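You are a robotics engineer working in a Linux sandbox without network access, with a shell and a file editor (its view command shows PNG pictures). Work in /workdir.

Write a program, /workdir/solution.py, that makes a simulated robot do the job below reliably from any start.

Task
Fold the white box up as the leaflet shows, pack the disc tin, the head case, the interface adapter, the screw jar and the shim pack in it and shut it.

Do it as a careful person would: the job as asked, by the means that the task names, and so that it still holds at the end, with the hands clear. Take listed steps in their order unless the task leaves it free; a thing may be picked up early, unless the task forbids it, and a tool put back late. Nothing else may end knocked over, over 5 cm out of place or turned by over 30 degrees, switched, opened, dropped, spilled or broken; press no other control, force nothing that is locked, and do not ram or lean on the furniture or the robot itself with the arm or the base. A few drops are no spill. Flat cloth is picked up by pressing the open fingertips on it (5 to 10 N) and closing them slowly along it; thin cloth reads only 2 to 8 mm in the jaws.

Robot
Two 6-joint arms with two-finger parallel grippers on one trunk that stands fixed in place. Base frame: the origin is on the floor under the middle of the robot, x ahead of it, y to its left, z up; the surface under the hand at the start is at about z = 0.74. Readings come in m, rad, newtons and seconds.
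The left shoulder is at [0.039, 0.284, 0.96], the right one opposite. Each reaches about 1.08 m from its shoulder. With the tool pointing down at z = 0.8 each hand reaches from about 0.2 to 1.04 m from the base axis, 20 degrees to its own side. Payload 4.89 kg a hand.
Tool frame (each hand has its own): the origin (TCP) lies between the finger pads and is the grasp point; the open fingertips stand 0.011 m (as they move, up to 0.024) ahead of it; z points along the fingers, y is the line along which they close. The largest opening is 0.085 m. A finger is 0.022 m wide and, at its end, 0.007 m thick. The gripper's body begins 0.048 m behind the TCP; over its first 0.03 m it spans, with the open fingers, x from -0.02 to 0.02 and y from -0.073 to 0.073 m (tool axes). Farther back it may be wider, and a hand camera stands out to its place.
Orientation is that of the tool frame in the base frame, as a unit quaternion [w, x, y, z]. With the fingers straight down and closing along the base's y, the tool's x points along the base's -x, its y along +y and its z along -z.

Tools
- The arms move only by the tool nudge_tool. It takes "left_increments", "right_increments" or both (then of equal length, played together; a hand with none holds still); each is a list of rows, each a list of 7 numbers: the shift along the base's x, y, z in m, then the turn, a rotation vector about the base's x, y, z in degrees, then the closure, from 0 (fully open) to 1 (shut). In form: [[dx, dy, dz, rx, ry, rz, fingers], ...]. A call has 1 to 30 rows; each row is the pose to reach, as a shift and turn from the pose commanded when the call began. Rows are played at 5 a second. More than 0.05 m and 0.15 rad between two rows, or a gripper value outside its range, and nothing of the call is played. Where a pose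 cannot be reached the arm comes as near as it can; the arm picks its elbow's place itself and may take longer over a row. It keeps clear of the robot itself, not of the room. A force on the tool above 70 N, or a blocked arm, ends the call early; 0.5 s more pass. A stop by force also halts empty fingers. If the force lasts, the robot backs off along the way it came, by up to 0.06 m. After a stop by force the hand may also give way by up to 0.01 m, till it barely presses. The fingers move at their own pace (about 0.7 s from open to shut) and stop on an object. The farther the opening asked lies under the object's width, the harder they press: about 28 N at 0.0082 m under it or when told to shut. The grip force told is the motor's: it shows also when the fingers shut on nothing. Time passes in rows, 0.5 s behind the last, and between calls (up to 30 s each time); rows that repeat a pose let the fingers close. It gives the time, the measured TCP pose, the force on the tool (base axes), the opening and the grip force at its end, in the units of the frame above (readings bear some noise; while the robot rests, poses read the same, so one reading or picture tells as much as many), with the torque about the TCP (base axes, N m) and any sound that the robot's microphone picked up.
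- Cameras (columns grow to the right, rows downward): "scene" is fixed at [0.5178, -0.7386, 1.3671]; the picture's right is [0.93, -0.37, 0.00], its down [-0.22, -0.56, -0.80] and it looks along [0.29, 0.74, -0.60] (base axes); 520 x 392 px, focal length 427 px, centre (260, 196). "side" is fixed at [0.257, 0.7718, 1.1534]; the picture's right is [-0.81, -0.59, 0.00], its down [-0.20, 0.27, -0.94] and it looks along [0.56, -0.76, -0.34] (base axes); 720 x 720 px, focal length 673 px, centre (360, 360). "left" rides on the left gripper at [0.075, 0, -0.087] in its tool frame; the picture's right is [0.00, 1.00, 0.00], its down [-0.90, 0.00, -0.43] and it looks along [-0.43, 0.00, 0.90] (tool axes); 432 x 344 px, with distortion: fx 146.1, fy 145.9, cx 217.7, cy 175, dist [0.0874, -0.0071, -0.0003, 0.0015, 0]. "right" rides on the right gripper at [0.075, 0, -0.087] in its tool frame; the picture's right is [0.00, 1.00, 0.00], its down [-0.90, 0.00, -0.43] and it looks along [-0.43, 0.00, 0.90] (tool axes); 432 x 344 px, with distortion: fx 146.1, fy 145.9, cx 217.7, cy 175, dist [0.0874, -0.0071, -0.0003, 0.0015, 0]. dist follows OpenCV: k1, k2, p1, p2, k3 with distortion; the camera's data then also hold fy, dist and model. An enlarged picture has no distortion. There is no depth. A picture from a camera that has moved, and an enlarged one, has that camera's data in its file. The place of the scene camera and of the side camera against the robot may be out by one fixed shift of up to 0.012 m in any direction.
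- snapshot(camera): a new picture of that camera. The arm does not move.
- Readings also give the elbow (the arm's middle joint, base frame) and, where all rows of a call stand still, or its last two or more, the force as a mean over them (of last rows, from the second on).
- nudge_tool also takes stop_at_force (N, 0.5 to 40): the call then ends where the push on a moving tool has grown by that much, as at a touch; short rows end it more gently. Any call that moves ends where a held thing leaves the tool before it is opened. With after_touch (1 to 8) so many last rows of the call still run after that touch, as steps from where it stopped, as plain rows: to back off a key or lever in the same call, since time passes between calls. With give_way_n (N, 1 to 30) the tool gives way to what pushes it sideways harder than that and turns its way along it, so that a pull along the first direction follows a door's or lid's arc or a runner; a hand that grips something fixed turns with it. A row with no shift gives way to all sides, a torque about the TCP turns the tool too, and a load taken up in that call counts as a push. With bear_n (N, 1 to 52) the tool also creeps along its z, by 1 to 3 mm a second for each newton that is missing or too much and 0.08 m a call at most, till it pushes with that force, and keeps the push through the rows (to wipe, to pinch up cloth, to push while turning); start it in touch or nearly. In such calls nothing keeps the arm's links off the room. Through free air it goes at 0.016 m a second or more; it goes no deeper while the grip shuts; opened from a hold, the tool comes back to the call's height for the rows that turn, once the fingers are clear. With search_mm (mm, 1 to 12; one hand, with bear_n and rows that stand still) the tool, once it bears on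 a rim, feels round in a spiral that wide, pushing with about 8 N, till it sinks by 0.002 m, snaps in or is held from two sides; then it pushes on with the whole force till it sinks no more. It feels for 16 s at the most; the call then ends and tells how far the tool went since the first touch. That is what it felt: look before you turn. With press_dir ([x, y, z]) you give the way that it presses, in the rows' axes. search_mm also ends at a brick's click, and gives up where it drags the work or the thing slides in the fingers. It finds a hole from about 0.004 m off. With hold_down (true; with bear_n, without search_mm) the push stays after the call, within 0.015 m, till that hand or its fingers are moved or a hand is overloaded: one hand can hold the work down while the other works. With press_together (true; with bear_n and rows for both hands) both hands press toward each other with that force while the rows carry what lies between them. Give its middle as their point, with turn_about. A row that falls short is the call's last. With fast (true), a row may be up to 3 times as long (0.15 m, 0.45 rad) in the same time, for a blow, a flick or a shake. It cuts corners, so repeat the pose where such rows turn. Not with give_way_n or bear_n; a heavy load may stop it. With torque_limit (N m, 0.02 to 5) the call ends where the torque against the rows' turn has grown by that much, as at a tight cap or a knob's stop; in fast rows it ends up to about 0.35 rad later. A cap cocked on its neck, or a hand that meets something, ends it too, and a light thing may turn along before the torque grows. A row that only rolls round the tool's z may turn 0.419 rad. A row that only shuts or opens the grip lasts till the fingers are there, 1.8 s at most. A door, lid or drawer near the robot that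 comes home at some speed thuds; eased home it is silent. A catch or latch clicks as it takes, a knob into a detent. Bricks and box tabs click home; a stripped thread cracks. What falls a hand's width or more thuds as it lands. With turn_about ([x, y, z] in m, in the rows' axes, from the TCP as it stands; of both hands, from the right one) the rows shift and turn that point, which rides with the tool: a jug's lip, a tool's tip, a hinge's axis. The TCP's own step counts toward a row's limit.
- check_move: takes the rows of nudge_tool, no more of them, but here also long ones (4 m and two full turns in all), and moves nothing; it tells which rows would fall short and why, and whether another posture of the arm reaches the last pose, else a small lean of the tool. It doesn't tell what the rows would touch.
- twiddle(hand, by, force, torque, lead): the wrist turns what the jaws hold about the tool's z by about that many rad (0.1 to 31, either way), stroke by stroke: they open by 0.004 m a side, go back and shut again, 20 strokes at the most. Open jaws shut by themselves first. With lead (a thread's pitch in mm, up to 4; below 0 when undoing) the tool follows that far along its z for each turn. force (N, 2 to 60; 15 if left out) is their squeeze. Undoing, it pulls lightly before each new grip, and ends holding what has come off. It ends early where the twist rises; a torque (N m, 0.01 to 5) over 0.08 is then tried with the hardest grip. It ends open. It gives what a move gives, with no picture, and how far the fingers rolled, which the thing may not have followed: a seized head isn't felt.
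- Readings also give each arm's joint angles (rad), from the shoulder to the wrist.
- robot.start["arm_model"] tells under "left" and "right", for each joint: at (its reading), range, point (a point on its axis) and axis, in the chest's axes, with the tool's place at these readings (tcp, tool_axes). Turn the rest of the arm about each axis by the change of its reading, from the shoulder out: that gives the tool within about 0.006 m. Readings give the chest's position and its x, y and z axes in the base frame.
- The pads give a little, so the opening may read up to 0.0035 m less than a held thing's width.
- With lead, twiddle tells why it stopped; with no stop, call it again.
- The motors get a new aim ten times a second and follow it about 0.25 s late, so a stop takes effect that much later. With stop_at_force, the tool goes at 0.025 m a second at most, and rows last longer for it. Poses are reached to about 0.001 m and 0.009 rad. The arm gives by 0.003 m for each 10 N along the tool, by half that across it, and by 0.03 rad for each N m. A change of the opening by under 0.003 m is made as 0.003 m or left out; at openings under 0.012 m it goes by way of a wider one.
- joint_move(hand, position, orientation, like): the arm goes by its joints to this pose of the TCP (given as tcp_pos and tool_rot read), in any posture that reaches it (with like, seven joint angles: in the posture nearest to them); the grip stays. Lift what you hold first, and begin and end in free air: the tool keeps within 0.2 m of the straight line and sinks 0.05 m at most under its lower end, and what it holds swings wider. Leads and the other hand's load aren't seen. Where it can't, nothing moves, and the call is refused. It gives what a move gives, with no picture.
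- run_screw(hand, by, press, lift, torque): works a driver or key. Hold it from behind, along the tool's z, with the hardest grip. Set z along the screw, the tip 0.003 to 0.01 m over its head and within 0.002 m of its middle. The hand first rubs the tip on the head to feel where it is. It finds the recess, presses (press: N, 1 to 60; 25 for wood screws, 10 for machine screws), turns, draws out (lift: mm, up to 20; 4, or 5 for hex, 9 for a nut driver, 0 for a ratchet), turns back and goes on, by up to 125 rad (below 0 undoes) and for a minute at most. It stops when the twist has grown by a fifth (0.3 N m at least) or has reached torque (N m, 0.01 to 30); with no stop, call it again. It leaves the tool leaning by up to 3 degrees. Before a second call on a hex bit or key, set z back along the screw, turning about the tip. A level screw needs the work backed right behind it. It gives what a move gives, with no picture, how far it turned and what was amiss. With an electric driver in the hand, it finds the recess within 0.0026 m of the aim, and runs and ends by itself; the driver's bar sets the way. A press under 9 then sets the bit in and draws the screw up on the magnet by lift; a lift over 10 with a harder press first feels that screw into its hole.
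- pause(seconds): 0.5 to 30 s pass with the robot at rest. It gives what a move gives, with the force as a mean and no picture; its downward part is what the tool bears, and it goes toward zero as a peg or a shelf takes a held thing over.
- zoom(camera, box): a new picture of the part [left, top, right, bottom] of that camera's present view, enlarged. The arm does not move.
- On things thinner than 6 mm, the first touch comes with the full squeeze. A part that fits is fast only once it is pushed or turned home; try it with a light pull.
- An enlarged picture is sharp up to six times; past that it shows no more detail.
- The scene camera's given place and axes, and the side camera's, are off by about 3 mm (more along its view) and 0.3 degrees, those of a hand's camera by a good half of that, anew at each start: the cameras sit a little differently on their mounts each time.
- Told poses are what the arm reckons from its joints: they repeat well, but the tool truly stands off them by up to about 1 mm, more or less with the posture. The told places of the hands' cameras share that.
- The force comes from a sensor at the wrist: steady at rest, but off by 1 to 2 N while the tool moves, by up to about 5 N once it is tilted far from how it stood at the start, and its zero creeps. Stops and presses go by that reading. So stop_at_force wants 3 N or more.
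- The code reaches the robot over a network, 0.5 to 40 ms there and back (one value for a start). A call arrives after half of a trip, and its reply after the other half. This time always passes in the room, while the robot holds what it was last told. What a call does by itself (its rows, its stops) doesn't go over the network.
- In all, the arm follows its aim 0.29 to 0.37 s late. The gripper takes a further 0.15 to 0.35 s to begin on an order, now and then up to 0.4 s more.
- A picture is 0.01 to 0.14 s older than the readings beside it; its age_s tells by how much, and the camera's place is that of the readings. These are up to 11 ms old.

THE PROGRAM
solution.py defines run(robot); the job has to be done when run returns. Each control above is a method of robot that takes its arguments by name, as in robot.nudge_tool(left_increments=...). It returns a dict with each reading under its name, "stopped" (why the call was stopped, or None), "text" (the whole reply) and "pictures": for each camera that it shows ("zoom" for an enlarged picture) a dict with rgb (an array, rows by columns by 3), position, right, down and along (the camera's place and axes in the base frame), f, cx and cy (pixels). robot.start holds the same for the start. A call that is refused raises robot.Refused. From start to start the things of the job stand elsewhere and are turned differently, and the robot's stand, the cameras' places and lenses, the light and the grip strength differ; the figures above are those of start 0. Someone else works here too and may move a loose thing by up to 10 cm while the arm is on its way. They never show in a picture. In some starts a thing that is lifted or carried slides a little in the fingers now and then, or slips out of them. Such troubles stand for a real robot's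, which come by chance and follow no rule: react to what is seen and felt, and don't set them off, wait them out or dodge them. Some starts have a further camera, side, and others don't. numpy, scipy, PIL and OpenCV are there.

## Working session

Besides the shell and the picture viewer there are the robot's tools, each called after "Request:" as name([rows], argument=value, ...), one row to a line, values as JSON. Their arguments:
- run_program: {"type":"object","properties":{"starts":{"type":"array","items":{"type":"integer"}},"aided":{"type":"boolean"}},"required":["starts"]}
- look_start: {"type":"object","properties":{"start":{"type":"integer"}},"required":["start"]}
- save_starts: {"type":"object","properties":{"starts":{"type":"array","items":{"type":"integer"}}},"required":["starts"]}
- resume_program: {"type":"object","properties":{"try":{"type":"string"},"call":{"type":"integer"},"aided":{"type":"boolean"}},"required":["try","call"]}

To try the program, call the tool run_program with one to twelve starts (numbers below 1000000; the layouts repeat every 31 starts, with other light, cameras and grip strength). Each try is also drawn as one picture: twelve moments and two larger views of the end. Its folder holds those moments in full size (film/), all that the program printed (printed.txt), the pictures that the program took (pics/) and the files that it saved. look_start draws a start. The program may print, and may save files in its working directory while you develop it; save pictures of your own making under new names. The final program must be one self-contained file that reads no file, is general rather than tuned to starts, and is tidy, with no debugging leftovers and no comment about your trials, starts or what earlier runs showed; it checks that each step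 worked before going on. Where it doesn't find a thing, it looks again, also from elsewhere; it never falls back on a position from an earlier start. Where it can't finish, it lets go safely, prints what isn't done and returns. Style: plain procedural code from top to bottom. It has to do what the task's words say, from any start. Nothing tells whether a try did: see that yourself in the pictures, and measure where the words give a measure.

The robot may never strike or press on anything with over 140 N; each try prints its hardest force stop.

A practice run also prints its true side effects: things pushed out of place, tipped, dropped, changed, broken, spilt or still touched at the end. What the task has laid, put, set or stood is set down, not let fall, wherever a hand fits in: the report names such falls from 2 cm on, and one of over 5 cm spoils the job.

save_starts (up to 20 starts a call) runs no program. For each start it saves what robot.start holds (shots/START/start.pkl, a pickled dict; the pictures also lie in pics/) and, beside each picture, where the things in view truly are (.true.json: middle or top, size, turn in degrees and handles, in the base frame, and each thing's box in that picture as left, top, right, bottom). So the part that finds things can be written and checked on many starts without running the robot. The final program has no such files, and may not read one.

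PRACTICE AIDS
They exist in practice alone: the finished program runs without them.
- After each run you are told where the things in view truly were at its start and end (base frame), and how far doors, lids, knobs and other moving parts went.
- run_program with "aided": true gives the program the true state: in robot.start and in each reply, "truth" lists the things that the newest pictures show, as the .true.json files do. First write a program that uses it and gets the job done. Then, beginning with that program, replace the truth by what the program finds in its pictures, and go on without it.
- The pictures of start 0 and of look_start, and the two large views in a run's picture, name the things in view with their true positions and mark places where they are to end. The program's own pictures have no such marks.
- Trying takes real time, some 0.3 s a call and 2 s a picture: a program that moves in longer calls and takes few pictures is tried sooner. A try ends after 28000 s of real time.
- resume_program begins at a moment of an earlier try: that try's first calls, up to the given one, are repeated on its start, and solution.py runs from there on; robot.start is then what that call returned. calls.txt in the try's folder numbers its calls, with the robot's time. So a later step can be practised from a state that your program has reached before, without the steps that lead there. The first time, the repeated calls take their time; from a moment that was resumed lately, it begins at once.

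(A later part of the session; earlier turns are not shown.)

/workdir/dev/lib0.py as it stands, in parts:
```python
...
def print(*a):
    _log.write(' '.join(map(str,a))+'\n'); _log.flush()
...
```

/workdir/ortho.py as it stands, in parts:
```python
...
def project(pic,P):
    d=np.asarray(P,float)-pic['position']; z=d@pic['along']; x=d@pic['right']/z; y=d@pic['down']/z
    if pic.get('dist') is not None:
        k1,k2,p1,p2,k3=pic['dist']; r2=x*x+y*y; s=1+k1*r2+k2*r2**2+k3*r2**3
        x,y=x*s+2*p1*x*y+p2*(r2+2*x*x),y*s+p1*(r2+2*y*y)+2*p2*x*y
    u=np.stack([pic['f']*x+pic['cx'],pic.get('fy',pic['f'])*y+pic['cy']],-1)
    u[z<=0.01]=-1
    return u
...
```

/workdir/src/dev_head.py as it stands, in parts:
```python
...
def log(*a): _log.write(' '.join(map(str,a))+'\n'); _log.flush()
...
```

Request:
run_program(starts=[4,12,19,21,27,30], aided=true)

```text
start 4: the program ran to its end; ended at 61 s after 88 calls; force stops 0; side effects: none; picture: runs/038_start4/film.png
truly, at the start (base frame, m): white box middle [0.804, 0.019, 0.741], turned 10.0 degrees; disc tin middle [0.755, 0.422, 0.748], turned 50.0 degrees; white box inside top [0.803, 0.021, 0.743], turned 10.0 degrees; head case middle [0.619, 0.041, 0.749], turned 84.0 degrees; interface adapter middle [1.079, -0.212, 0.748], turned 35.0 degrees; screw jar middle [0.626, -0.118, 0.75], turned -96.0 degrees; shim pack middle [0.697, -0.254, 0.748], turned -159.0 degrees; white box left lid wing middle [0.669, 0.197, 0.741], turned to 0.0 degrees (shut 90.0, open 0.0); white box lid middle [0.768, 0.213, 0.741], turned to 0.0 degrees (shut 90.0, open 0.0); white box left back ear middle [0.677, 0.098, 0.741], turned to 0.0 degrees (shut 90.0, open 0.0); white box lid flap middle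 [0.752, 0.302, 0.741], turned to 0.0 degrees (shut 90.0, open 0.0); white box back wall middle [0.786, 0.119, 0.741], turned to -0.0 degrees (shut 90.0, open 0.0); white box left front ear middle [0.713, -0.101, 0.741], turned to -0.0 degrees (shut 90.0, open 0.0); white box right lid wing middle [0.867, 0.234, 0.741], turned to 0.0 degrees (shut 90.0, open 0.0); white box left side middle [0.695, 0.0, 0.741], turned to 0.0 degrees (shut 90.0, open 0.0); white box right back ear middle [0.894, 0.138, 0.741], turned to 0.0 degrees (shut 90.0, open 0.0)
truly, at the end (base frame, m): white box middle [0.804, 0.019, 0.741], turned 10.0 degrees; disc tin middle [0.755, 0.422, 0.748], turned 50.0 degrees; white box inside top [0.803, 0.021, 0.743], turned 10.0 degrees; head case middle [0.619, 0.041, 0.749], turned 84.0 degrees; interface adapter middle [1.079, -0.212, 0.748], turned 35.0 degrees; screw jar middle [0.626, -0.118, 0.75], turned -96.0 degrees; shim pack middle [0.697, -0.254, 0.748], turned -159.0 degrees; white box left side middle [0.695, 0.0, 0.741], turned to 0.0 degrees (shut 90.0, open 0.0); white box left back ear middle [0.677, 0.098, 0.741], turned to 0.0 degrees (shut 90.0, open 0.0); white box back wall middle [0.786, 0.119, 0.741], turned to -0.0 degrees (shut 90.0, open 0.0); white box left front ear middle [0.713, -0.101, 0.741], turned to -0.0 degrees (shut 90.0, open 0.0); white box left lid wing middle [0.669, 0.197, 0.741], turned to 0.0 degrees (shut 90.0, open 0.0); white box front wall middle [0.822, -0.08, 0.741], turned to -0.0 degrees (shut 90.0, open 0.0); white box lid middle [0.768, 0.213, 0.741], turned to 0.0 degrees (shut 90.0, open 0.0); white box wall top middle [0.827, -0.107, 0.741], turned to -0.0 degrees (shut 90.0, open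 0.0); white box inner wall middle [0.832, -0.133, 0.741], turned to 0.0 degrees (shut 90.0, open 0.0)
truly, parts that move: white box left lid wing turns from 90 (shut) to 0 (open) degrees: 0 at the start, 0 to 0 on the way, 0 at the end; white box lid turns from 90 (shut) to 0 (open) degrees: 0 at the start, 0 to 0 on the way, 0 at the end; white box left back ear turns from 90 (shut) to 0 (open) degrees: 0 at the start, 0 to 0 on the way, 0 at the end; white box lid flap turns from 90 (shut) to 0 (open) degrees: 0 at the start, 0 to 0 on the way, 0 at the end; white box back wall turns from 90 (shut) to 0 (open) degrees: -0 at the start, -0 to -0 on the way, -0 at the end; white box left front ear turns from 90 (shut) to 0 (open) degrees: -0 at the start, -0 to -0 on the way, -0 at the end; white box right lid wing turns from 90 (shut) to 0 (open) degrees: 0 at the start, 0 to 0 on the way, 0 at the end; white box left side turns from 90 (shut) to 0 (open) degrees: 0 at the start, 0 to 0 on the way, 0 at the end

start 12: the program ran to its end; ended at 57 s after 87 calls; force stops 0; side effects: none; picture: runs/038_start12/film.png
truly, at the start (base frame, m): white box middle [0.786, -0.057, 0.741], turned -31.0 degrees; disc tin middle [0.697, 0.185, 0.748], turned 119.0 degrees; white box inside top [0.786, -0.055, 0.743], turned -31.0 degrees; head case middle [0.945, 0.287, 0.749], turned 38.0 degrees; interface adapter middle [0.714, -0.333, 0.748], turned -61.0 degrees; screw jar middle [0.917, -0.423, 0.75], turned -4.0 degrees; shim pack middle [0.833, -0.345, 0.748], turned 82.0 degrees; white box left back ear middle [0.742, 0.086, 0.741], turned to 0.0 degrees (shut 90.0, open 0.0); white box left side middle [0.69, 0.0, 0.741],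 turned to 0.0 degrees (shut 90.0, open 0.0); white box inner wall middle [0.706, -0.19, 0.741], turned to 0.0 degrees (shut 90.0, open 0.0); white box wall top middle [0.72, -0.167, 0.741], turned to -0.0 degrees (shut 90.0, open 0.0); white box left front ear middle [0.638, -0.088, 0.741], turned to -0.0 degrees (shut 90.0, open 0.0); white box left lid wing middle [0.801, 0.166, 0.741], turned to 0.0 degrees (shut 90.0, open 0.0); white box right front ear middle [0.828, -0.201, 0.741], turned to -0.0 degrees (shut 90.0, open 0.0); white box front wall middle [0.734, -0.143, 0.741], turned to -0.0 degrees (shut 90.0, open 0.0); white box back wall middle [0.837, 0.03, 0.741], turned to -0.0 degrees (shut 90.0, open 0.0)
truly, at the end (base frame, m): white box middle [0.786, -0.057, 0.741], turned -31.0 degrees; disc tin middle [0.697, 0.185, 0.748], turned 119.0 degrees; white box inside top [0.786, -0.055, 0.743], turned -31.0 degrees; head case middle [0.945, 0.287, 0.749], turned 38.0 degrees; interface adapter middle [0.714, -0.333, 0.748], turned -61.0 degrees; screw jar middle [0.917, -0.423, 0.75], turned -4.0 degrees; shim pack middle [0.833, -0.345, 0.748], turned 82.0 degrees; white box lid flap middle [0.932, 0.19, 0.741], turned to 0.0 degrees (shut 90.0, open 0.0); white box left lid wing middle [0.801, 0.166, 0.741], turned to 0.0 degrees (shut 90.0, open 0.0); white box lid middle [0.886, 0.112, 0.741], turned to 0.0 degrees (shut 90.0, open 0.0); white box right lid wing middle [0.974, 0.063, 0.741], turned to 0.0 degrees (shut 90.0, open 0.0); white box left back ear middle [0.742, 0.086, 0.741], turned to 0.0 degrees (shut 90.0, open 0.0); white box back wall middle [0.837, 0.03, 0.741], turned to -0.0 degrees (shut 90.0, open 0.0); leaflet middle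 [1.127, 0.067, 0.873], turned -82.0 degrees; white box inner wall middle [0.706, -0.19, 0.741], turned to 0.0 degrees (shut 90.0, open 0.0); white box right back ear middle [0.932, -0.027, 0.741], turned to 0.0 degrees (shut 90.0, open 0.0)
truly, parts that move: white box left back ear turns from 90 (shut) to 0 (open) degrees: 0 at the start, 0 to 0 on the way, 0 at the end; white box left side turns from 90 (shut) to 0 (open) degrees: 0 at the start, 0 to 0 on the way, 0 at the end; white box inner wall turns from 90 (shut) to 0 (open) degrees: 0 at the start, 0 to 0 on the way, 0 at the end; white box wall top turns from 90 (shut) to 0 (open) degrees: -0 at the start, -0 to -0 on the way, -0 at the end; white box left front ear turns from 90 (shut) to 0 (open) degrees: -0 at the start, -0 to -0 on the way, -0 at the end; white box left lid wing turns from 90 (shut) to 0 (open) degrees: 0 at the start, 0 to 0 on the way, 0 at the end; white box right front ear turns from 90 (shut) to 0 (open) degrees: -0 at the start, -0 to -0 on the way, -0 at the end; white box front wall turns from 90 (shut) to 0 (open) degrees: -0 at the start, -0 to -0 on the way, -0 at the end

start 19: the program ran to its end; ended at 58 s after 88 calls; force stops 0; side effects: none; picture: runs/038_start19/film.png
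truly, at the start (base frame, m): white box middle [0.773, 0.017, 0.741], turned -38.0 degrees; disc tin middle [0.72, 0.355, 0.748], turned -46.0 degrees; white box inside top [0.774, 0.018, 0.743], turned -38.0 degrees; head case middle [0.728, 0.254, 0.749], turned -94.0 degrees; interface adapter middle [0.982, -0.092, 0.748], turned 157.0 degrees; screw jar middle [0.707, -0.29, 0.75], turned 79.0 degrees; shim pack middle [0.818, -0.325, 0.748], turned -172.0 degrees; white box inner wall middle [0.678, -0.106, 0.741], turned to 0.0 degrees (shut 90.0, open 0.0); white box left back ear middle [0.746, 0.164, 0.741], turned to 0.0 degrees (shut 90.0, open 0.0); white box left side middle [0.685, 0.084, 0.741], turned to 0.0 degrees (shut 90.0, open 0.0); white box right front ear middle [0.798, -0.132, 0.741], turned to -0.0 degrees (shut 90.0, open 0.0); white box wall top middle [0.695, -0.085, 0.741], turned to -0.0 degrees (shut 90.0, open 0.0); white box left lid wing middle [0.814, 0.236, 0.741], turned to 0.0 degrees (shut 90.0, open 0.0); white box front wall middle [0.711, -0.063, 0.741], turned to -0.0 degrees (shut 90.0, open 0.0); white box left front ear middle [0.623, 0.003, 0.741], turned to -0.0 degrees (shut 90.0, open 0.0); white box back wall middle [0.834, 0.097, 0.741], turned to -0.0 degrees (shut 90.0, open 0.0)
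truly, at the end (base frame, m): white box middle [0.773, 0.017, 0.741], turned -38.0 degrees; disc tin middle [0.72, 0.355, 0.748], turned -46.0 degrees; white box inside top [0.774, 0.018, 0.743], turned -38.0 degrees; head case middle [0.728, 0.254, 0.749], turned -94.0 degrees; interface adapter middle [0.982, -0.092, 0.748], turned 157.0 degrees; screw jar middle [0.707, -0.29, 0.75], turned 79.0 degrees; shim pack middle [0.818, -0.325, 0.748], turned -172.0 degrees; white box left lid wing middle [0.814, 0.236, 0.741], turned to 0.0 degrees (shut 90.0, open 0.0); white box left back ear middle [0.746, 0.164, 0.741], turned to 0.0 degrees (shut 90.0, open 0.0); white box lid middle [0.892, 0.172, 0.741], turned to 0.0 degrees (shut 90.0, open 0.0); white box lid flap middle [0.948, 0.245, 0.741], turned to 0.0 degrees (shut 90.0, open 0.0); white box back wall middle [0.834, 0.097, 0.741], turned to -0.0 degrees (shut 90.0, open 0.0); white box left side middle [0.685, 0.084, 0.741], turned to 0.0 degrees (shut 90.0, open 0.0); white box right lid wing middle [0.974, 0.114, 0.741], turned to 0.0 degrees (shut 90.0, open 0.0); white box right back ear middle [0.921, 0.029, 0.741], turned to 0.0 degrees (shut 90.0, open 0.0); white box left front ear middle [0.623, 0.003, 0.741], turned to -0.0 degrees (shut 90.0, open 0.0)
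truly, parts that move: white box inner wall turns from 90 (shut) to 0 (open) degrees: 0 at the start, 0 to 0 on the way, 0 at the end; white box left back ear turns from 90 (shut) to 0 (open) degrees: 0 at the start, 0 to 0 on the way, 0 at the end; white box left side turns from 90 (shut) to 0 (open) degrees: 0 at the start, 0 to 0 on the way, 0 at the end; white box right front ear turns from 90 (shut) to 0 (open) degrees: -0 at the start, -0 to -0 on the way, -0 at the end; white box wall top turns from 90 (shut) to 0 (open) degrees: -0 at the start, -0 to -0 on the way, -0 at the end; white box left lid wing turns from 90 (shut) to 0 (open) degrees: 0 at the start, 0 to 0 on the way, 0 at the end; white box front wall turns from 90 (shut) to 0 (open) degrees: -0 at the start, -0 to -0 on the way, -0 at the end; white box left front ear turns from 90 (shut) to 0 (open) degrees: -0 at the start, -0 to -0 on the way, -0 at the end

start 21: the program ran to its end; ended at 60 s after 88 calls; force stops 0; side effects: none; picture: runs/038_start21/film.png
truly, at the start (base frame, m): white box middle [0.82, -0.089, 0.741], turned 19.0 degrees; disc tin middle [0.817, 0.282, 0.748], turned 72.0 degrees; white box inside top [0.819, -0.087, 0.743], turned 19.0 degrees; head case middle [0.691, 0.325, 0.749], turned 49.0 degrees; interface adapter middle [0.682, -0.409, 0.748], turned 148.0 degrees; screw jar middle [0.971, -0.251, 0.75], turned 139.0 degrees; shim pack middle [0.768, -0.347, 0.748], turned 20.0 degrees; white box lid flap middle [0.727, 0.183, 0.741], turned to 0.0 degrees (shut 90.0, open 0.0); white box left lid wing middle [0.66, 0.067, 0.741], turned to 0.0 degrees (shut 90.0, open 0.0); white box lid middle [0.756, 0.097, 0.741],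 turned to 0.0 degrees (shut 90.0, open 0.0); white box left front ear middle [0.748, -0.222, 0.741], turned to -0.0 degrees (shut 90.0, open 0.0); white box left back ear middle [0.683, -0.03, 0.741], turned to 0.0 degrees (shut 90.0, open 0.0); white box right lid wing middle [0.85, 0.132, 0.741], turned to 0.0 degrees (shut 90.0, open 0.0); white box left side middle [0.715, -0.125, 0.741], turned to 0.0 degrees (shut 90.0, open 0.0); white box back wall middle [0.787, 0.006, 0.741], turned to -0.0 degrees (shut 90.0, open 0.0); white box right back ear middle [0.892, 0.042, 0.741], turned to 0.0 degrees (shut 90.0, open 0.0)
truly, at the end (base frame, m): white box middle [0.82, -0.089, 0.741], turned 19.0 degrees; disc tin middle [0.817, 0.282, 0.748], turned 72.0 degrees; white box inside top [0.819, -0.087, 0.743], turned 19.0 degrees; head case middle [0.691, 0.325, 0.749], turned 49.0 degrees; interface adapter middle [0.682, -0.409, 0.748], turned 148.0 degrees; screw jar middle [0.971, -0.251, 0.75], turned 139.0 degrees; shim pack middle [0.768, -0.347, 0.748], turned 20.0 degrees; white box lid flap middle [0.727, 0.183, 0.741], turned to 0.0 degrees (shut 90.0, open 0.0); white box right lid wing middle [0.85, 0.132, 0.741], turned to 0.0 degrees (shut 90.0, open 0.0); white box lid middle [0.756, 0.097, 0.741], turned to 0.0 degrees (shut 90.0, open 0.0); white box left lid wing middle [0.66, 0.067, 0.741], turned to 0.0 degrees (shut 90.0, open 0.0); white box left front ear middle [0.748, -0.222, 0.741], turned to -0.0 degrees (shut 90.0, open 0.0); white box right back ear middle [0.892, 0.042, 0.741], turned to 0.0 degrees (shut 90.0, open 0.0); white box back wall middle [0.787, 0.006, 0.741], turned to -0.0 degrees (shut 90.0, open 0.0); leaflet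 middle [1.09, 0.123, 0.873], turned -94.0 degrees; white box left side middle [0.715, -0.125, 0.741], turned to 0.0 degrees (shut 90.0, open 0.0)
truly, parts that move: white box lid flap turns from 90 (shut) to 0 (open) degrees: 0 at the start, 0 to 0 on the way, 0 at the end; white box left lid wing turns from 90 (shut) to 0 (open) degrees: 0 at the start, 0 to 0 on the way, 0 at the end; white box lid turns from 90 (shut) to 0 (open) degrees: 0 at the start, 0 to 0 on the way, 0 at the end; white box left front ear turns from 90 (shut) to 0 (open) degrees: -0 at the start, -0 to -0 on the way, -0 at the end; white box left back ear turns from 90 (shut) to 0 (open) degrees: 0 at the start, 0 to 0 on the way, 0 at the end; white box right lid wing turns from 90 (shut) to 0 (open) degrees: 0 at the start, 0 to 0 on the way, 0 at the end; white box left side turns from 90 (shut) to 0 (open) degrees: 0 at the start, 0 to 0 on the way, 0 at the end; white box back wall turns from 90 (shut) to 0 (open) degrees: -0 at the start, -0 to -0 on the way, -0 at the end

start 27: the program ran to its end; ended at 59 s after 88 calls; force stops 0; side effects: none; picture: runs/038_start27/film.png
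truly, at the start (base frame, m): white box middle [0.727, 0.172, 0.741], turned -152.0 degrees; disc tin middle [0.85, 0.417, 0.748], turned 40.0 degrees; white box inside top [0.727, 0.171, 0.743], turned -152.0 degrees; head case middle [1.059, 0.333, 0.749], turned 168.0 degrees; interface adapter middle [0.734, -0.263, 0.748], turned 131.0 degrees; screw jar middle [0.651, -0.06, 0.75], turned -19.0 degrees; shim pack middle [0.65, -0.185, 0.748], turned -69.0 degrees; white box inner wall middle [0.655, 0.31, 0.741], turned to 0.0 degrees (shut 90.0, open 0.0); white box wall top middle [0.667, 0.286, 0.741], turned to -0.0 degrees (shut 90.0, open 0.0); white box right front ear middle [0.581, 0.212, 0.741], turned to -0.0 degrees (shut 90.0, open 0.0); white box front wall middle [0.68, 0.262, 0.741], turned to -0.0 degrees (shut 90.0, open 0.0); white box left front ear middle [0.777, 0.314, 0.741], turned to -0.0 degrees (shut 90.0, open 0.0); white box right side middle [0.628, 0.121, 0.741], turned to 0.0 degrees (shut 90.0, open 0.0); white box right lid wing middle [0.73, -0.051, 0.741], turned to 0.0 degrees (shut 90.0, open 0.0); white box left side middle [0.825, 0.224, 0.741], turned to 0.0 degrees (shut 90.0, open 0.0); white box right back ear middle [0.675, 0.032, 0.741], turned to 0.0 degrees (shut 90.0, open 0.0)
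truly, at the end (base frame, m): white box middle [0.727, 0.172, 0.741], turned -152.0 degrees; disc tin middle [0.85, 0.417, 0.748], turned 40.0 degrees; white box inside top [0.727, 0.171, 0.743], turned -152.0 degrees; head case middle [1.059, 0.333, 0.749], turned 168.0 degrees; interface adapter middle [0.734, -0.263, 0.748], turned 131.0 degrees; screw jar middle [0.651, -0.06, 0.75], turned -19.0 degrees; shim pack middle [0.65, -0.185, 0.748], turned -69.0 degrees; white box left front ear middle [0.777, 0.314, 0.741], turned to -0.0 degrees (shut 90.0, open 0.0); white box left side middle [0.825, 0.224, 0.741], turned to 0.0 degrees (shut 90.0, open 0.0); white box left back ear middle [0.871, 0.135, 0.741], turned to 0.0 degrees (shut 90.0, open 0.0); white box front wall middle [0.68, 0.262, 0.741], turned to -0.0 degrees (shut 90.0, open 0.0); white box wall top middle [0.667, 0.286, 0.741], turned to -0.0 degrees (shut 90.0, open 0.0); white box inner wall middle [0.655, 0.31, 0.741], turned to 0.0 degrees (shut 90.0, open 0.0); white box back wall middle [0.773, 0.083, 0.741], turned to -0.0 degrees (shut 90.0, open 0.0); white box left lid wing middle [0.908, 0.042, 0.741], turned to 0.0 degrees (shut 90.0, open 0.0); white box right front ear middle [0.581, 0.212, 0.741], turned to -0.0 degrees (shut 90.0, open 0.0)
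truly, parts that move: white box inner wall turns from 90 (shut) to 0 (open) degrees: 0 at the start, 0 to 0 on the way, 0 at the end; white box wall top turns from 90 (shut) to 0 (open) degrees: -0 at the start, -0 to -0 on the way, -0 at the end; white box right front ear turns from 90 (shut) to 0 (open) degrees: -0 at the start, -0 to -0 on the way, -0 at the end; white box front wall turns from 90 (shut) to 0 (open) degrees: -0 at the start, -0 to -0 on the way, -0 at the end; white box left front ear turns from 90 (shut) to 0 (open) degrees: -0 at the start, -0 to -0 on the way, -0 at the end; white box right side turns from 90 (shut) to 0 (open) degrees: 0 at the start, 0 to 0 on the way, 0 at the end; white box right lid wing turns from 90 (shut) to 0 (open) degrees: 0 at the start, 0 to 0 on the way, 0 at the end; white box left side turns from 90 (shut) to 0 (open) degrees: 0 at the start, 0 to 0 on the way, 0 at the end

start 30: the program ran to its end; ended at 62 s after 88 calls; force stops 0; side effects: none; picture: runs/038_start30/film.png
truly, at the start (base frame, m): white box middle [0.764, -0.063, 0.741], turned 151.0 degrees; disc tin middle [0.806, 0.284, 0.748], turned -18.0 degrees; white box inside top [0.763, -0.064, 0.743], turned 151.0 degrees; head case middle [0.945, 0.385, 0.749], turned 106.0 degrees; interface adapter middle [0.692, -0.41, 0.748], turned 177.0 degrees; screw jar middle [0.764, -0.405, 0.75], turned 140.0 degrees; shim pack middle [0.875, -0.229, 0.748], turned -1.0 degrees; white box right front ear middle [0.717, 0.081, 0.741], turned to -0.0 degrees (shut 90.0, open 0.0); white box right side middle [0.667, -0.009, 0.741], turned to 0.0 degrees (shut 90.0, open 0.0); white box inner wall middle [0.839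, 0.073, 0.741], turned to 0.0 degrees (shut 90.0, open 0.0); white box wall top middle [0.826, 0.049, 0.741], turned to -0.0 degrees (shut 90.0, open 0.0); white box front wall middle [0.813, 0.025, 0.741], turned to -0.0 degrees (shut 90.0, open 0.0); white box right lid wing middle [0.579, -0.188, 0.741], turned to 0.0 degrees (shut 90.0, open 0.0); white box lid flap middle [0.624, -0.314, 0.741], turned to 0.0 degrees (shut 90.0, open 0.0); white box lid middle [0.668, -0.234, 0.741], turned to 0.0 degrees (shut 90.0, open 0.0); white box right back ear middle [0.618, -0.097, 0.741], turned to 0.0 degrees (shut 90.0, open 0.0)
truly, at the end (base frame, m): white box middle [0.764, -0.063, 0.741], turned 151.0 degrees; disc tin middle [0.806, 0.284, 0.748], turned -18.0 degrees; white box inside top [0.763, -0.064, 0.743], turned 151.0 degrees; head case middle [0.945, 0.385, 0.749], turned 106.0 degrees; interface adapter middle [0.692, -0.41, 0.748], turned 177.0 degrees; screw jar middle [0.764, -0.405, 0.75], turned 140.0 degrees; shim pack middle [0.875, -0.229, 0.748], turned -1.0 degrees; white box lid flap middle [0.624, -0.314, 0.741], turned to 0.0 degrees (shut 90.0, open 0.0); white box lid middle [0.668, -0.234, 0.741], turned to 0.0 degrees (shut 90.0, open 0.0); white box right lid wing middle [0.579, -0.188, 0.741], turned to 0.0 degrees (shut 90.0, open 0.0); white box left lid wing middle [0.754, -0.286, 0.741], turned to 0.0 degrees (shut 90.0, open 0.0); white box inner wall middle [0.839, 0.073, 0.741], turned to 0.0 degrees (shut 90.0, open 0.0); white box back wall middle [0.715, -0.151, 0.741], turned to -0.0 degrees (shut 90.0, open 0.0); white box wall top middle [0.826, 0.049, 0.741], turned to -0.0 degrees (shut 90.0, open 0.0); leaflet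 middle [1.082, 0.056, 0.873], turned -69.0 degrees; white box right front ear middle [0.717, 0.081, 0.741], turned to -0.0 degrees (shut 90.0, open 0.0)
truly, parts that move: white box right front ear turns from 90 (shut) to 0 (open) degrees: -0 at the start, -0 to -0 on the way, -0 at the end; white box right side turns from 90 (shut) to 0 (open) degrees: 0 at the start, 0 to 0 on the way, 0 at the end; white box inner wall turns from 90 (shut) to 0 (open) degrees: 0 at the start, 0 to 0 on the way, 0 at the end; white box wall top turns from 90 (shut) to 0 (open) degrees: -0 at the start, -0 to -0 on the way, -0 at the end; white box front wall turns from 90 (shut) to 0 (open) degrees: -0 at the start, -0 to -0 on the way, -0 at the end; white box right lid wing turns from 90 (shut) to 0 (open) degrees: 0 at the start, 0 to 0 on the way, 0 at the end; white box lid flap turns from 90 (shut) to 0 (open) degrees: 0 at the start, 0 to 0 on the way, 0 at the end; white box lid turns from 90 (shut) to 0 (open) degrees: 0 at the start, 0 to 0 on the way, 0 at the end
```

```bash
cd /workdir; ls runs | tail -6; ls -la runs/038_start4 | head
```

```text
038_start12
038_start19
038_start21
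038_start27
038_start30
038_start4
total 28052
drwxr-xr-x  4 agent agent     4096 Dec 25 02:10 .
drwxr-xr-x 45 agent agent     4096 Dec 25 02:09 ..
-rw-r--r--  1 agent agent     1446 Jan  1  1970 calls.txt
drwxr-xr-x  2 agent agent     4096 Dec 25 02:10 film
-rw-r--r--  1 agent agent  1302447 Jan  1  1970 film.png
-rw-r--r--  1 agent agent      354 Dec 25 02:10 log.txt
drwxr-xr-x  2 agent agent     4096 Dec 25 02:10 pics
-rw-r--r--  1 agent agent 27383971 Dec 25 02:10 pics.pkl
-rw-r--r--  1 agent agent        0 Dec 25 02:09 printed.txt
```

```bash
cd /workdir; cat > vis.py <<'E'
import pickle,numpy as np,cv2,sys,glob
def load(run): return pickle.load(open(f'/workdir/runs/{run}/pics.pkl','rb'))
def img(e): return list(e['reply']['pictures'].values())[0]
def sheet(ims,cols,name='m.png',h=None):
    if h: ims=[cv2.resize(i,(int(i.shape[1]*h/i.shape[0]),h),interpolation=cv2.INTER_AREA) for i in ims]
    H=max(i.shape[0] for i in ims); W=max(i.shape[1] for i in ims)
    out=np.zeros((H*-(-len(ims)//cols),W*cols,3),np.uint8)
    for k,i in enumerate(ims):
        if i.ndim==2: i=np.dstack([i]*3)
        out[k//cols*H:k//cols*H+i.shape[0],k%cols*W:k%cols*W+i.shape[1]]=i
    cv2.imwrite('/workdir/'+name,out[:,:,::-1])
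E
python3 - <<'E'
from vis import *
P=load('038_start19')
print([(e['n'],img(e)['rgb'].shape[:2],round(img(e)['f'])) for e in P[:18]])
Q=load('038_start4')
sheet([img(e)['rgb'] for e in P[:5]+P[5:6]+P[10:14]+Q[0:1]+Q[5:6]],4)
E
```

```text
[(3, (344, 432), 146), (4, (343, 432), 391), (5, (343, 432), 386), (6, (343, 432), 676), (7, (343, 432), 647), (9, (344, 432), 146), (10, (343, 432), 391), (11, (343, 432), 386), (12, (343, 432), 674), (13, (343, 432), 656), (17, (344, 432), 146), (18, (343, 432), 396), (19, (343, 432), 396), (20, (343, 432), 474), (21, (343, 432), 440), (22, (343, 432), 727), (25, (344, 432), 146), (26, (343, 432), 459)]
```

View /workdir/m.png

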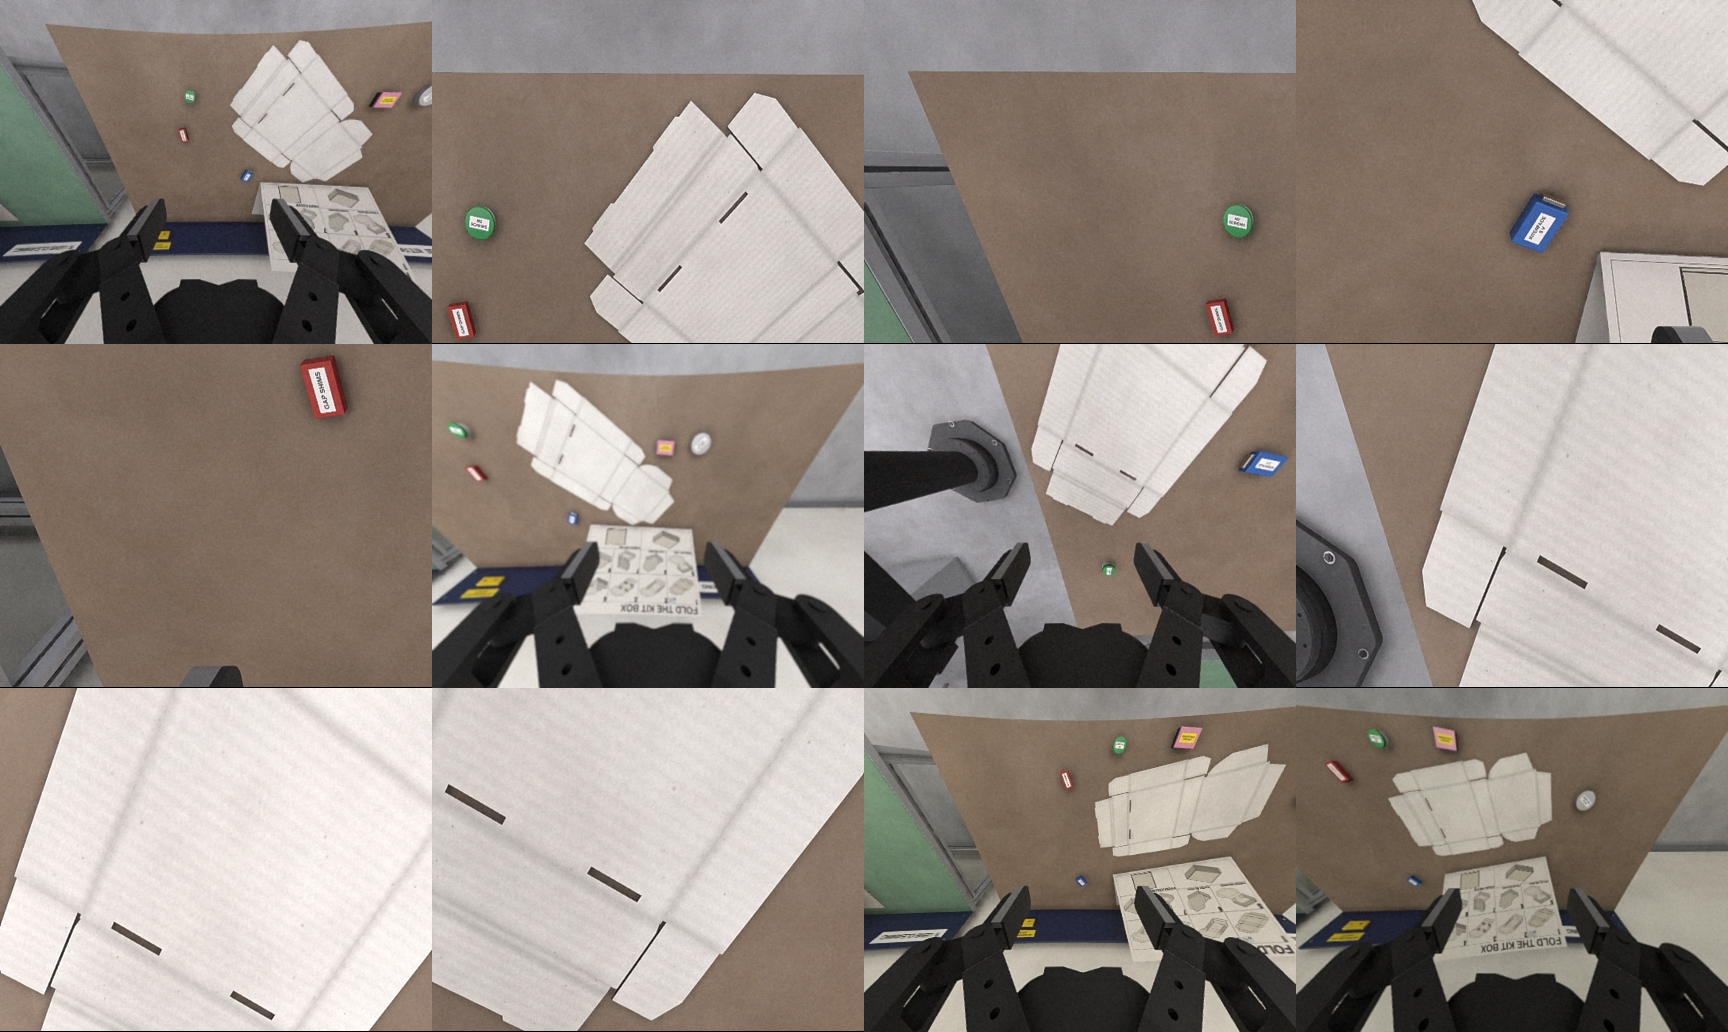

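```bash
cd /workdir; python3 - <<'E'
from vis import *
sys.path.insert(0,'.')
from ortho import project
ims=[]
names=('disc tin','head case','interface adapter','screw jar','shim pack')
for run in('038_start4','038_start12','038_start21','038_start30'):
    P=load(run)
    for n in names:
        e=[e for e in P if e['tag']==n and e['k']=='zoom'][0]; t=e['truth'][n]; c=np.array(t['centre']); a=np.radians(t['yaw'])
        g=np.arange(-45,45,0.4)/1000; u,v=np.meshgrid(g,-g)
        W=np.stack([c[0]+u*np.cos(a)-v*np.sin(a),c[1]+u*np.sin(a)+v*np.cos(a),u*0+t['foot_top_z'][1]],-1)
        q=project(img(e),W).astype(np.float32)-0.5; im=cv2.remap(img(e)['rgb'],q[...,0],q[...,1],1)
        sx,sy=np.array(t['size'][:2])*500/0.4; cv2.rectangle(im,(int(112-sx),int(112-sy)),(int(112+sx),int(112+sy)),(0,255,255),1)
        ims.append(im)
sheet(ims,5)
P=load('038_start12'); b=P[0]['truth']['white box']; c=np.array(b['centre']); a=np.radians(b['yaw'])
u,v=np.meshgrid(np.arange(-200,330,0.3125)/1000,np.arange(-150,150,0.3125)/1000); u,v=v,u
W=np.stack([c[0]+u*np.cos(a)-v*np.sin(a),c[1]+u*np.sin(a)+v*np.cos(a),u*0+0.743],-1)
st=[]
for e in P:
    if e['tag']=='cal' and e['k']=='zoom' and e['kw']['camera']=='right':
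        q=project(img(e),W).astype(np.float32)-0.5; im=cv2.remap(img(e)['rgb'],q[...,0],q[...,1],1).astype(np.float32)
        ok=(q[...,0]>1)&(q[...,0]<430)&(q[...,1]>1)&(q[...,1]<341)&(im.max(2)>60); im[~ok]=np.nan; st.append(im)
import warnings; warnings.simplefilter('ignore')
im=np.nan_to_num(np.nanmedian(st,0)).astype(np.uint8).copy()
for y in range(-200,330,20): cv2.line(im,(int((y+200)*3.2),0),(int((y+200)*3.2),960),(0,160,255),1); cv2.putText(im,str(y),(int((y+200)*3.2)+2,12),0,0.4,(255,255,0),1)
for x in range(-140,150,20): cv2.line(im,(0,int((x+150)*3.2)),(1700,int((x+150)*3.2)),(0,160,255),1); cv2.putText(im,str(x),(2,int((x+150)*3.2)-2),0,0.4,(255,255,0),1)
cv2.imwrite('m2.png',im[:,:,::-1])
E
```

```text
(no output)
```

View /workdir/m.png

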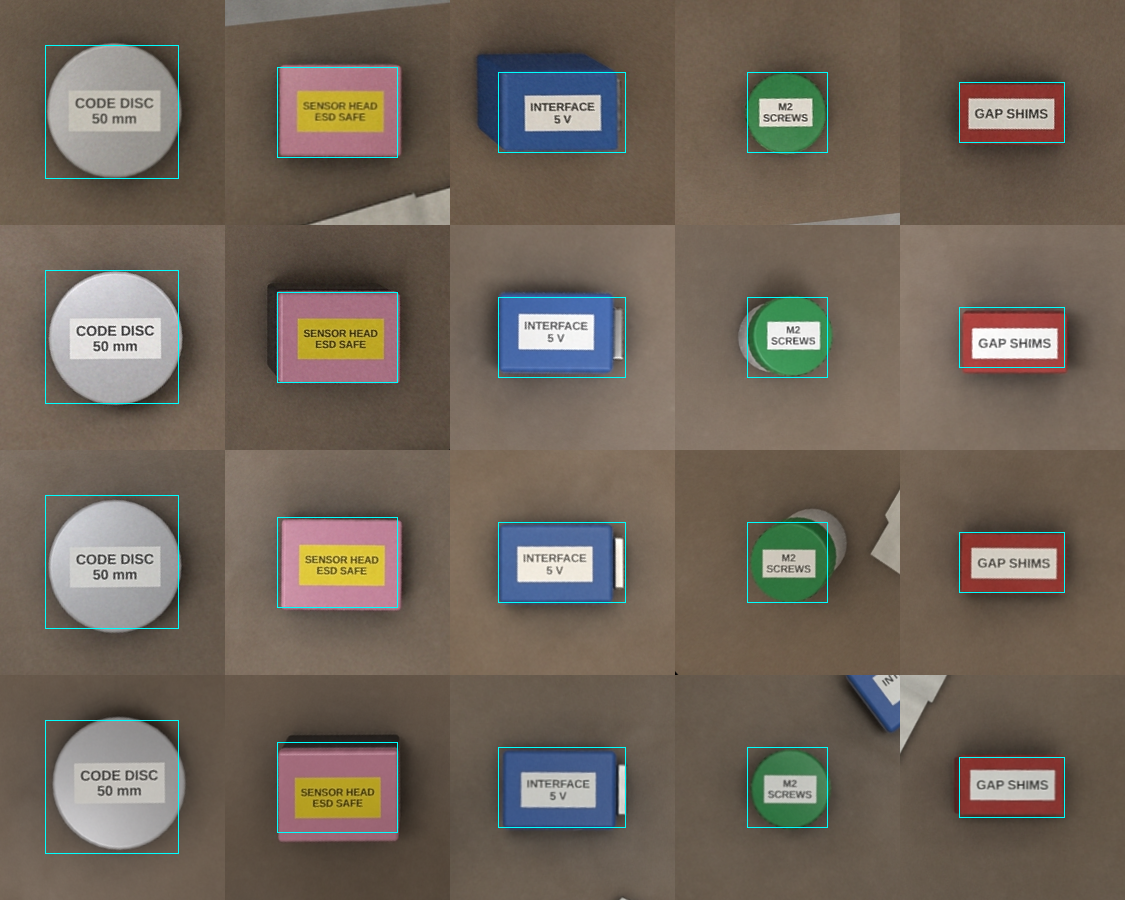

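View /workdir/m2.png

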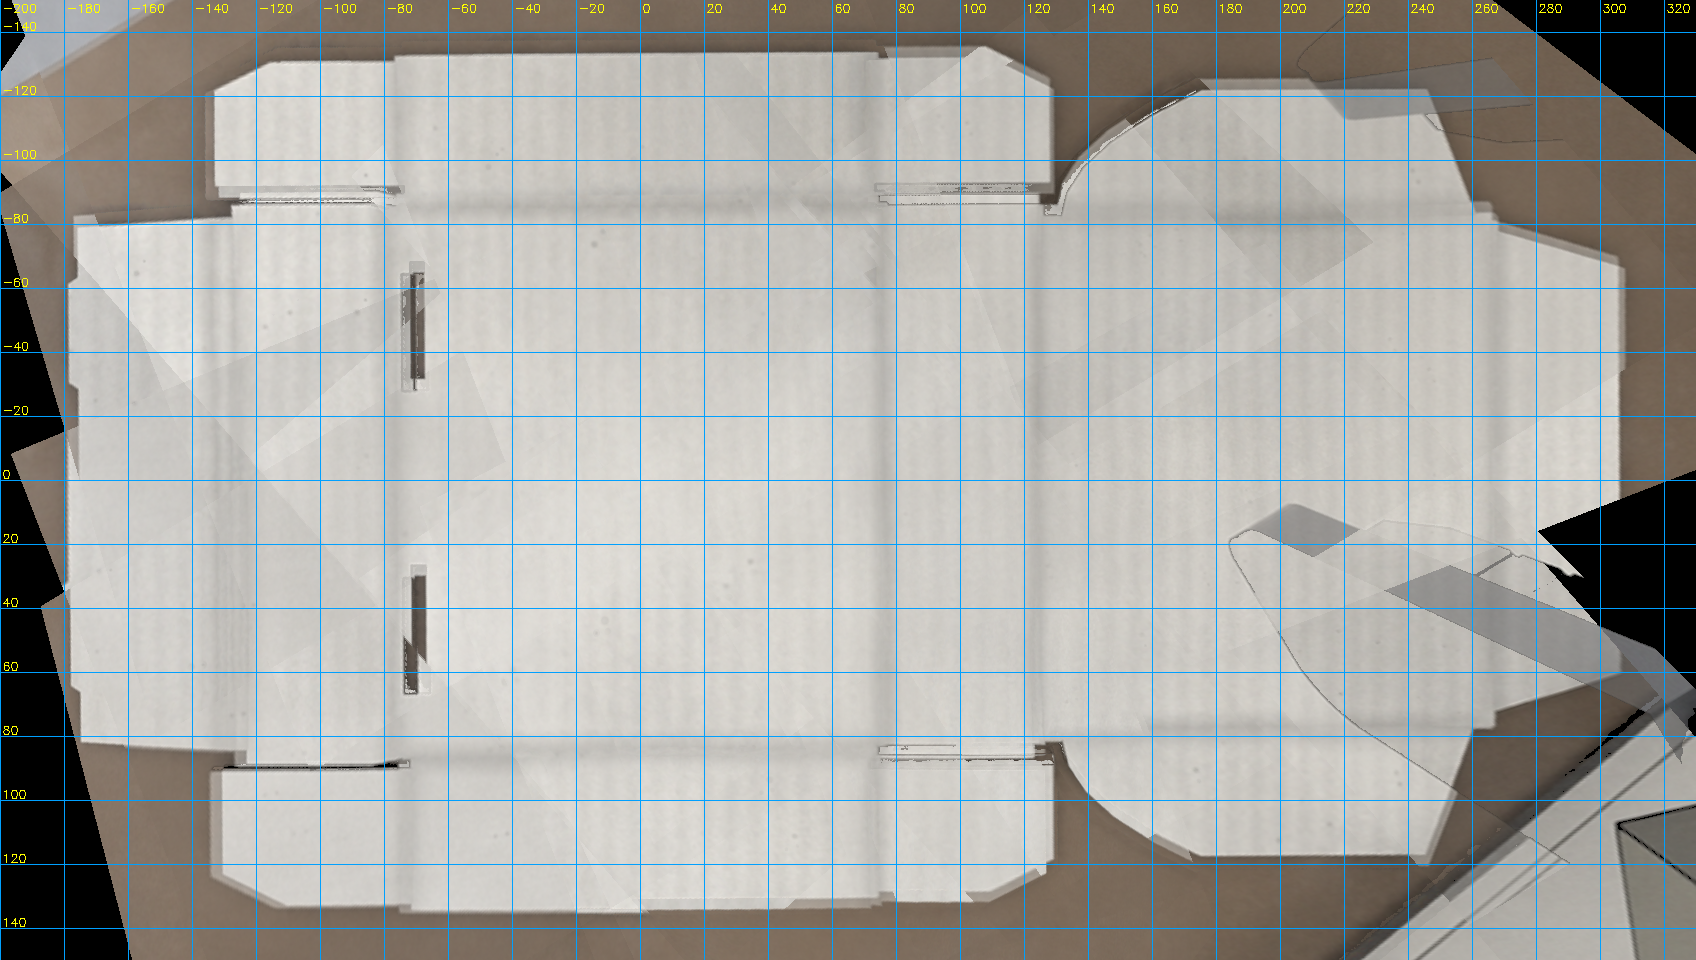

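```bash
cd /workdir; python3 - <<'E'
from vis import *
from ortho import project,ortho
np.set_printoptions(precision=2,suppress=True)
L=pickle.load(open('layouts.pkl','rb'))
names=('disc tin','head case','interface adapter','screw jar','shim pack')
print({(n,tuple(L[s][n]['size']),tuple(L[s][n]['foot_top_z'])) for s in L for n in names+('white box',) if n in L[s]} if isinstance(L,dict) else '')
def feat(rgb): l=np.log(rgb.astype(float)+8); return np.stack([l[...,0]-l[...,1],l[...,2]-l[...,1],l.mean(-1)],-1)
D={}
for s in range(31):
    d=pickle.load(open(f'shots/{s}/start.pkl','rb'))
    for c in('left','right','scene','side'):
        p=d['pictures'].get(c)
        if p is None: continue
        H,W=p['rgb'].shape[:2]
        def samp(Q):
            q=project(p,Q)-0.5; ok=(q[:,0]>2)&(q[:,0]<W-3)&(q[:,1]>2)&(q[:,1]<(H*0.55 if c in('left','right') else H-3))
            if ok.mean()<0.5: return None
            q=np.round(q[ok]).astype(int); return np.median(feat(p['rgb'][q[:,1],q[:,0]]),0)
        if c in('scene','side'): continue
        g=np.stack(np.meshgrid(np.linspace(.6,.8,20),np.linspace(.15,.5,20)*(1 if c=='left' else -1),[.74]),-1).reshape(-1,3)
        b=samp(g)
        if b is None: continue
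        D.setdefault('bench',[]).append(b)
        w=samp(np.array(L[s]['white box']['centre'])+np.random.uniform(-.04,.04,(30,3))*[1,1,0])
        if w is not None: D.setdefault('white',[]).append(w-b)
        w=samp(g*[0.3,1,1]+[0.33,0,0])
        if w is not None: D.setdefault('floor',[]).append(w-b)
        for n in names:
            t=L[s][n]; a=np.radians(t['yaw']); e=np.array([-np.sin(a),np.cos(a),0]); u=np.array([np.cos(a),np.sin(a),0]); cc=np.array([*t['centre'][:2],t['foot_top_z'][1]])
            w=samp(np.array([cc+k*e*t['size'][1]*0.37+j*u*0.004 for k in(1,-1) for j in(-1,0,1)]))
            if w is not None: D.setdefault(n,[]).append(w-b)
for k,v in D.items(): print(k,len(v),*[np.percentile(v,q,axis=0) for q in(5,50,95)])
for run in glob.glob('runs/038*'):
    P=load(run[5:]); print(run,[round(float(np.median(feat(img(e)['rgb'])[...,0])),2) for e in P if e['tag']=='survey' and e['k']=='zoom'],[round(float(np.median(feat(img(e)['rgb'])[...,2])),2) for e in P if e['tag']=='survey' and e['k']=='zoom'])
E
```

```text
{('shim pack', (0.042, 0.024, 0.016), (0.74, 0.756)), ('head case', (0.048, 0.036, 0.018), (0.74, 0.758)), ('interface adapter', (0.051, 0.032, 0.016), (0.74, 0.756)), ('disc tin', (0.053, 0.053, 0.017), (0.74, 0.757)), ('screw jar', (0.032, 0.032, 0.021), (0.74, 0.761)), ('white box', (0.173, 0.153, 0.003), (0.74, 0.743))}
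bench 49 [ 0.04 -0.23  4.47] [ 0.14 -0.16  4.74] [ 0.2  -0.08  5.32]
floor 49 [-0.14  0.04 -0.2 ] [-0.13  0.15  0.29] [-0.02  0.16  0.39]
white 19 [-0.13  0.06  0.49] [-0.12  0.1   0.59] [-0.08  0.13  0.72]
screw jar 18 [-0.8  -0.33 -0.27] [-0.68 -0.28 -0.15] [-0.56 -0.22 -0.08]
shim pack 18 [ 0.19  0.07 -0.2 ] [ 0.34  0.09 -0.07] [0.53 0.11 0.16]
interface adapter 19 [-0.47  0.38 -0.17] [-0.37  0.5  -0.07] [-0.26  0.56  0.04]
disc tin 14 [-0.13  0.09  0.27] [-0.13  0.15  0.47] [-0.07  0.16  0.53]
head case 9 [ 0.15  0.09 -0.03] [0.21 0.22 0.39] [0.29 0.26 0.43]
runs/038_start4 [0.12, 0.14, 0.14, 0.15, 0.03, 0.14, 0.04, 0.15] [4.71, 4.73, 4.69, 4.64, 4.9, 4.56, 5.08, 4.58]
runs/038_start12 [0.02, 0.1, 0.11, 0.13, 0.04, 0.13, 0.03, 0.14] [5.08, 4.95, 4.86, 4.79, 5.09, 4.62, 5.21, 4.57]
runs/038_start27 [0.12, 0.12, 0.14, 0.15, 0.01, 0.13, 0.04, 0.14] [4.93, 4.79, 4.76, 4.77, 5.3, 4.76, 4.81, 4.69]
runs/038_start19 [0.04, 0.13, 0.15, 0.16, 0.02, 0.13, 0.03, 0.14] [5.04, 4.78, 4.79, 4.75, 5.23, 4.89, 5.43, 4.74]
runs/038_start21 [0.04, 0.14, 0.04, 0.16, 0.02, 0.12, 0.02, 0.13] [4.95, 4.83, 5.19, 4.74, 5.0, 4.55, 5.06, 4.4]
runs/038_start30 [0.01, 0.1, 0.11, 0.13, 0.03, 0.13, 0.04, 0.14] [5.08, 4.66, 4.63, 4.59, 4.91, 4.66, 4.58, 4.42]
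```

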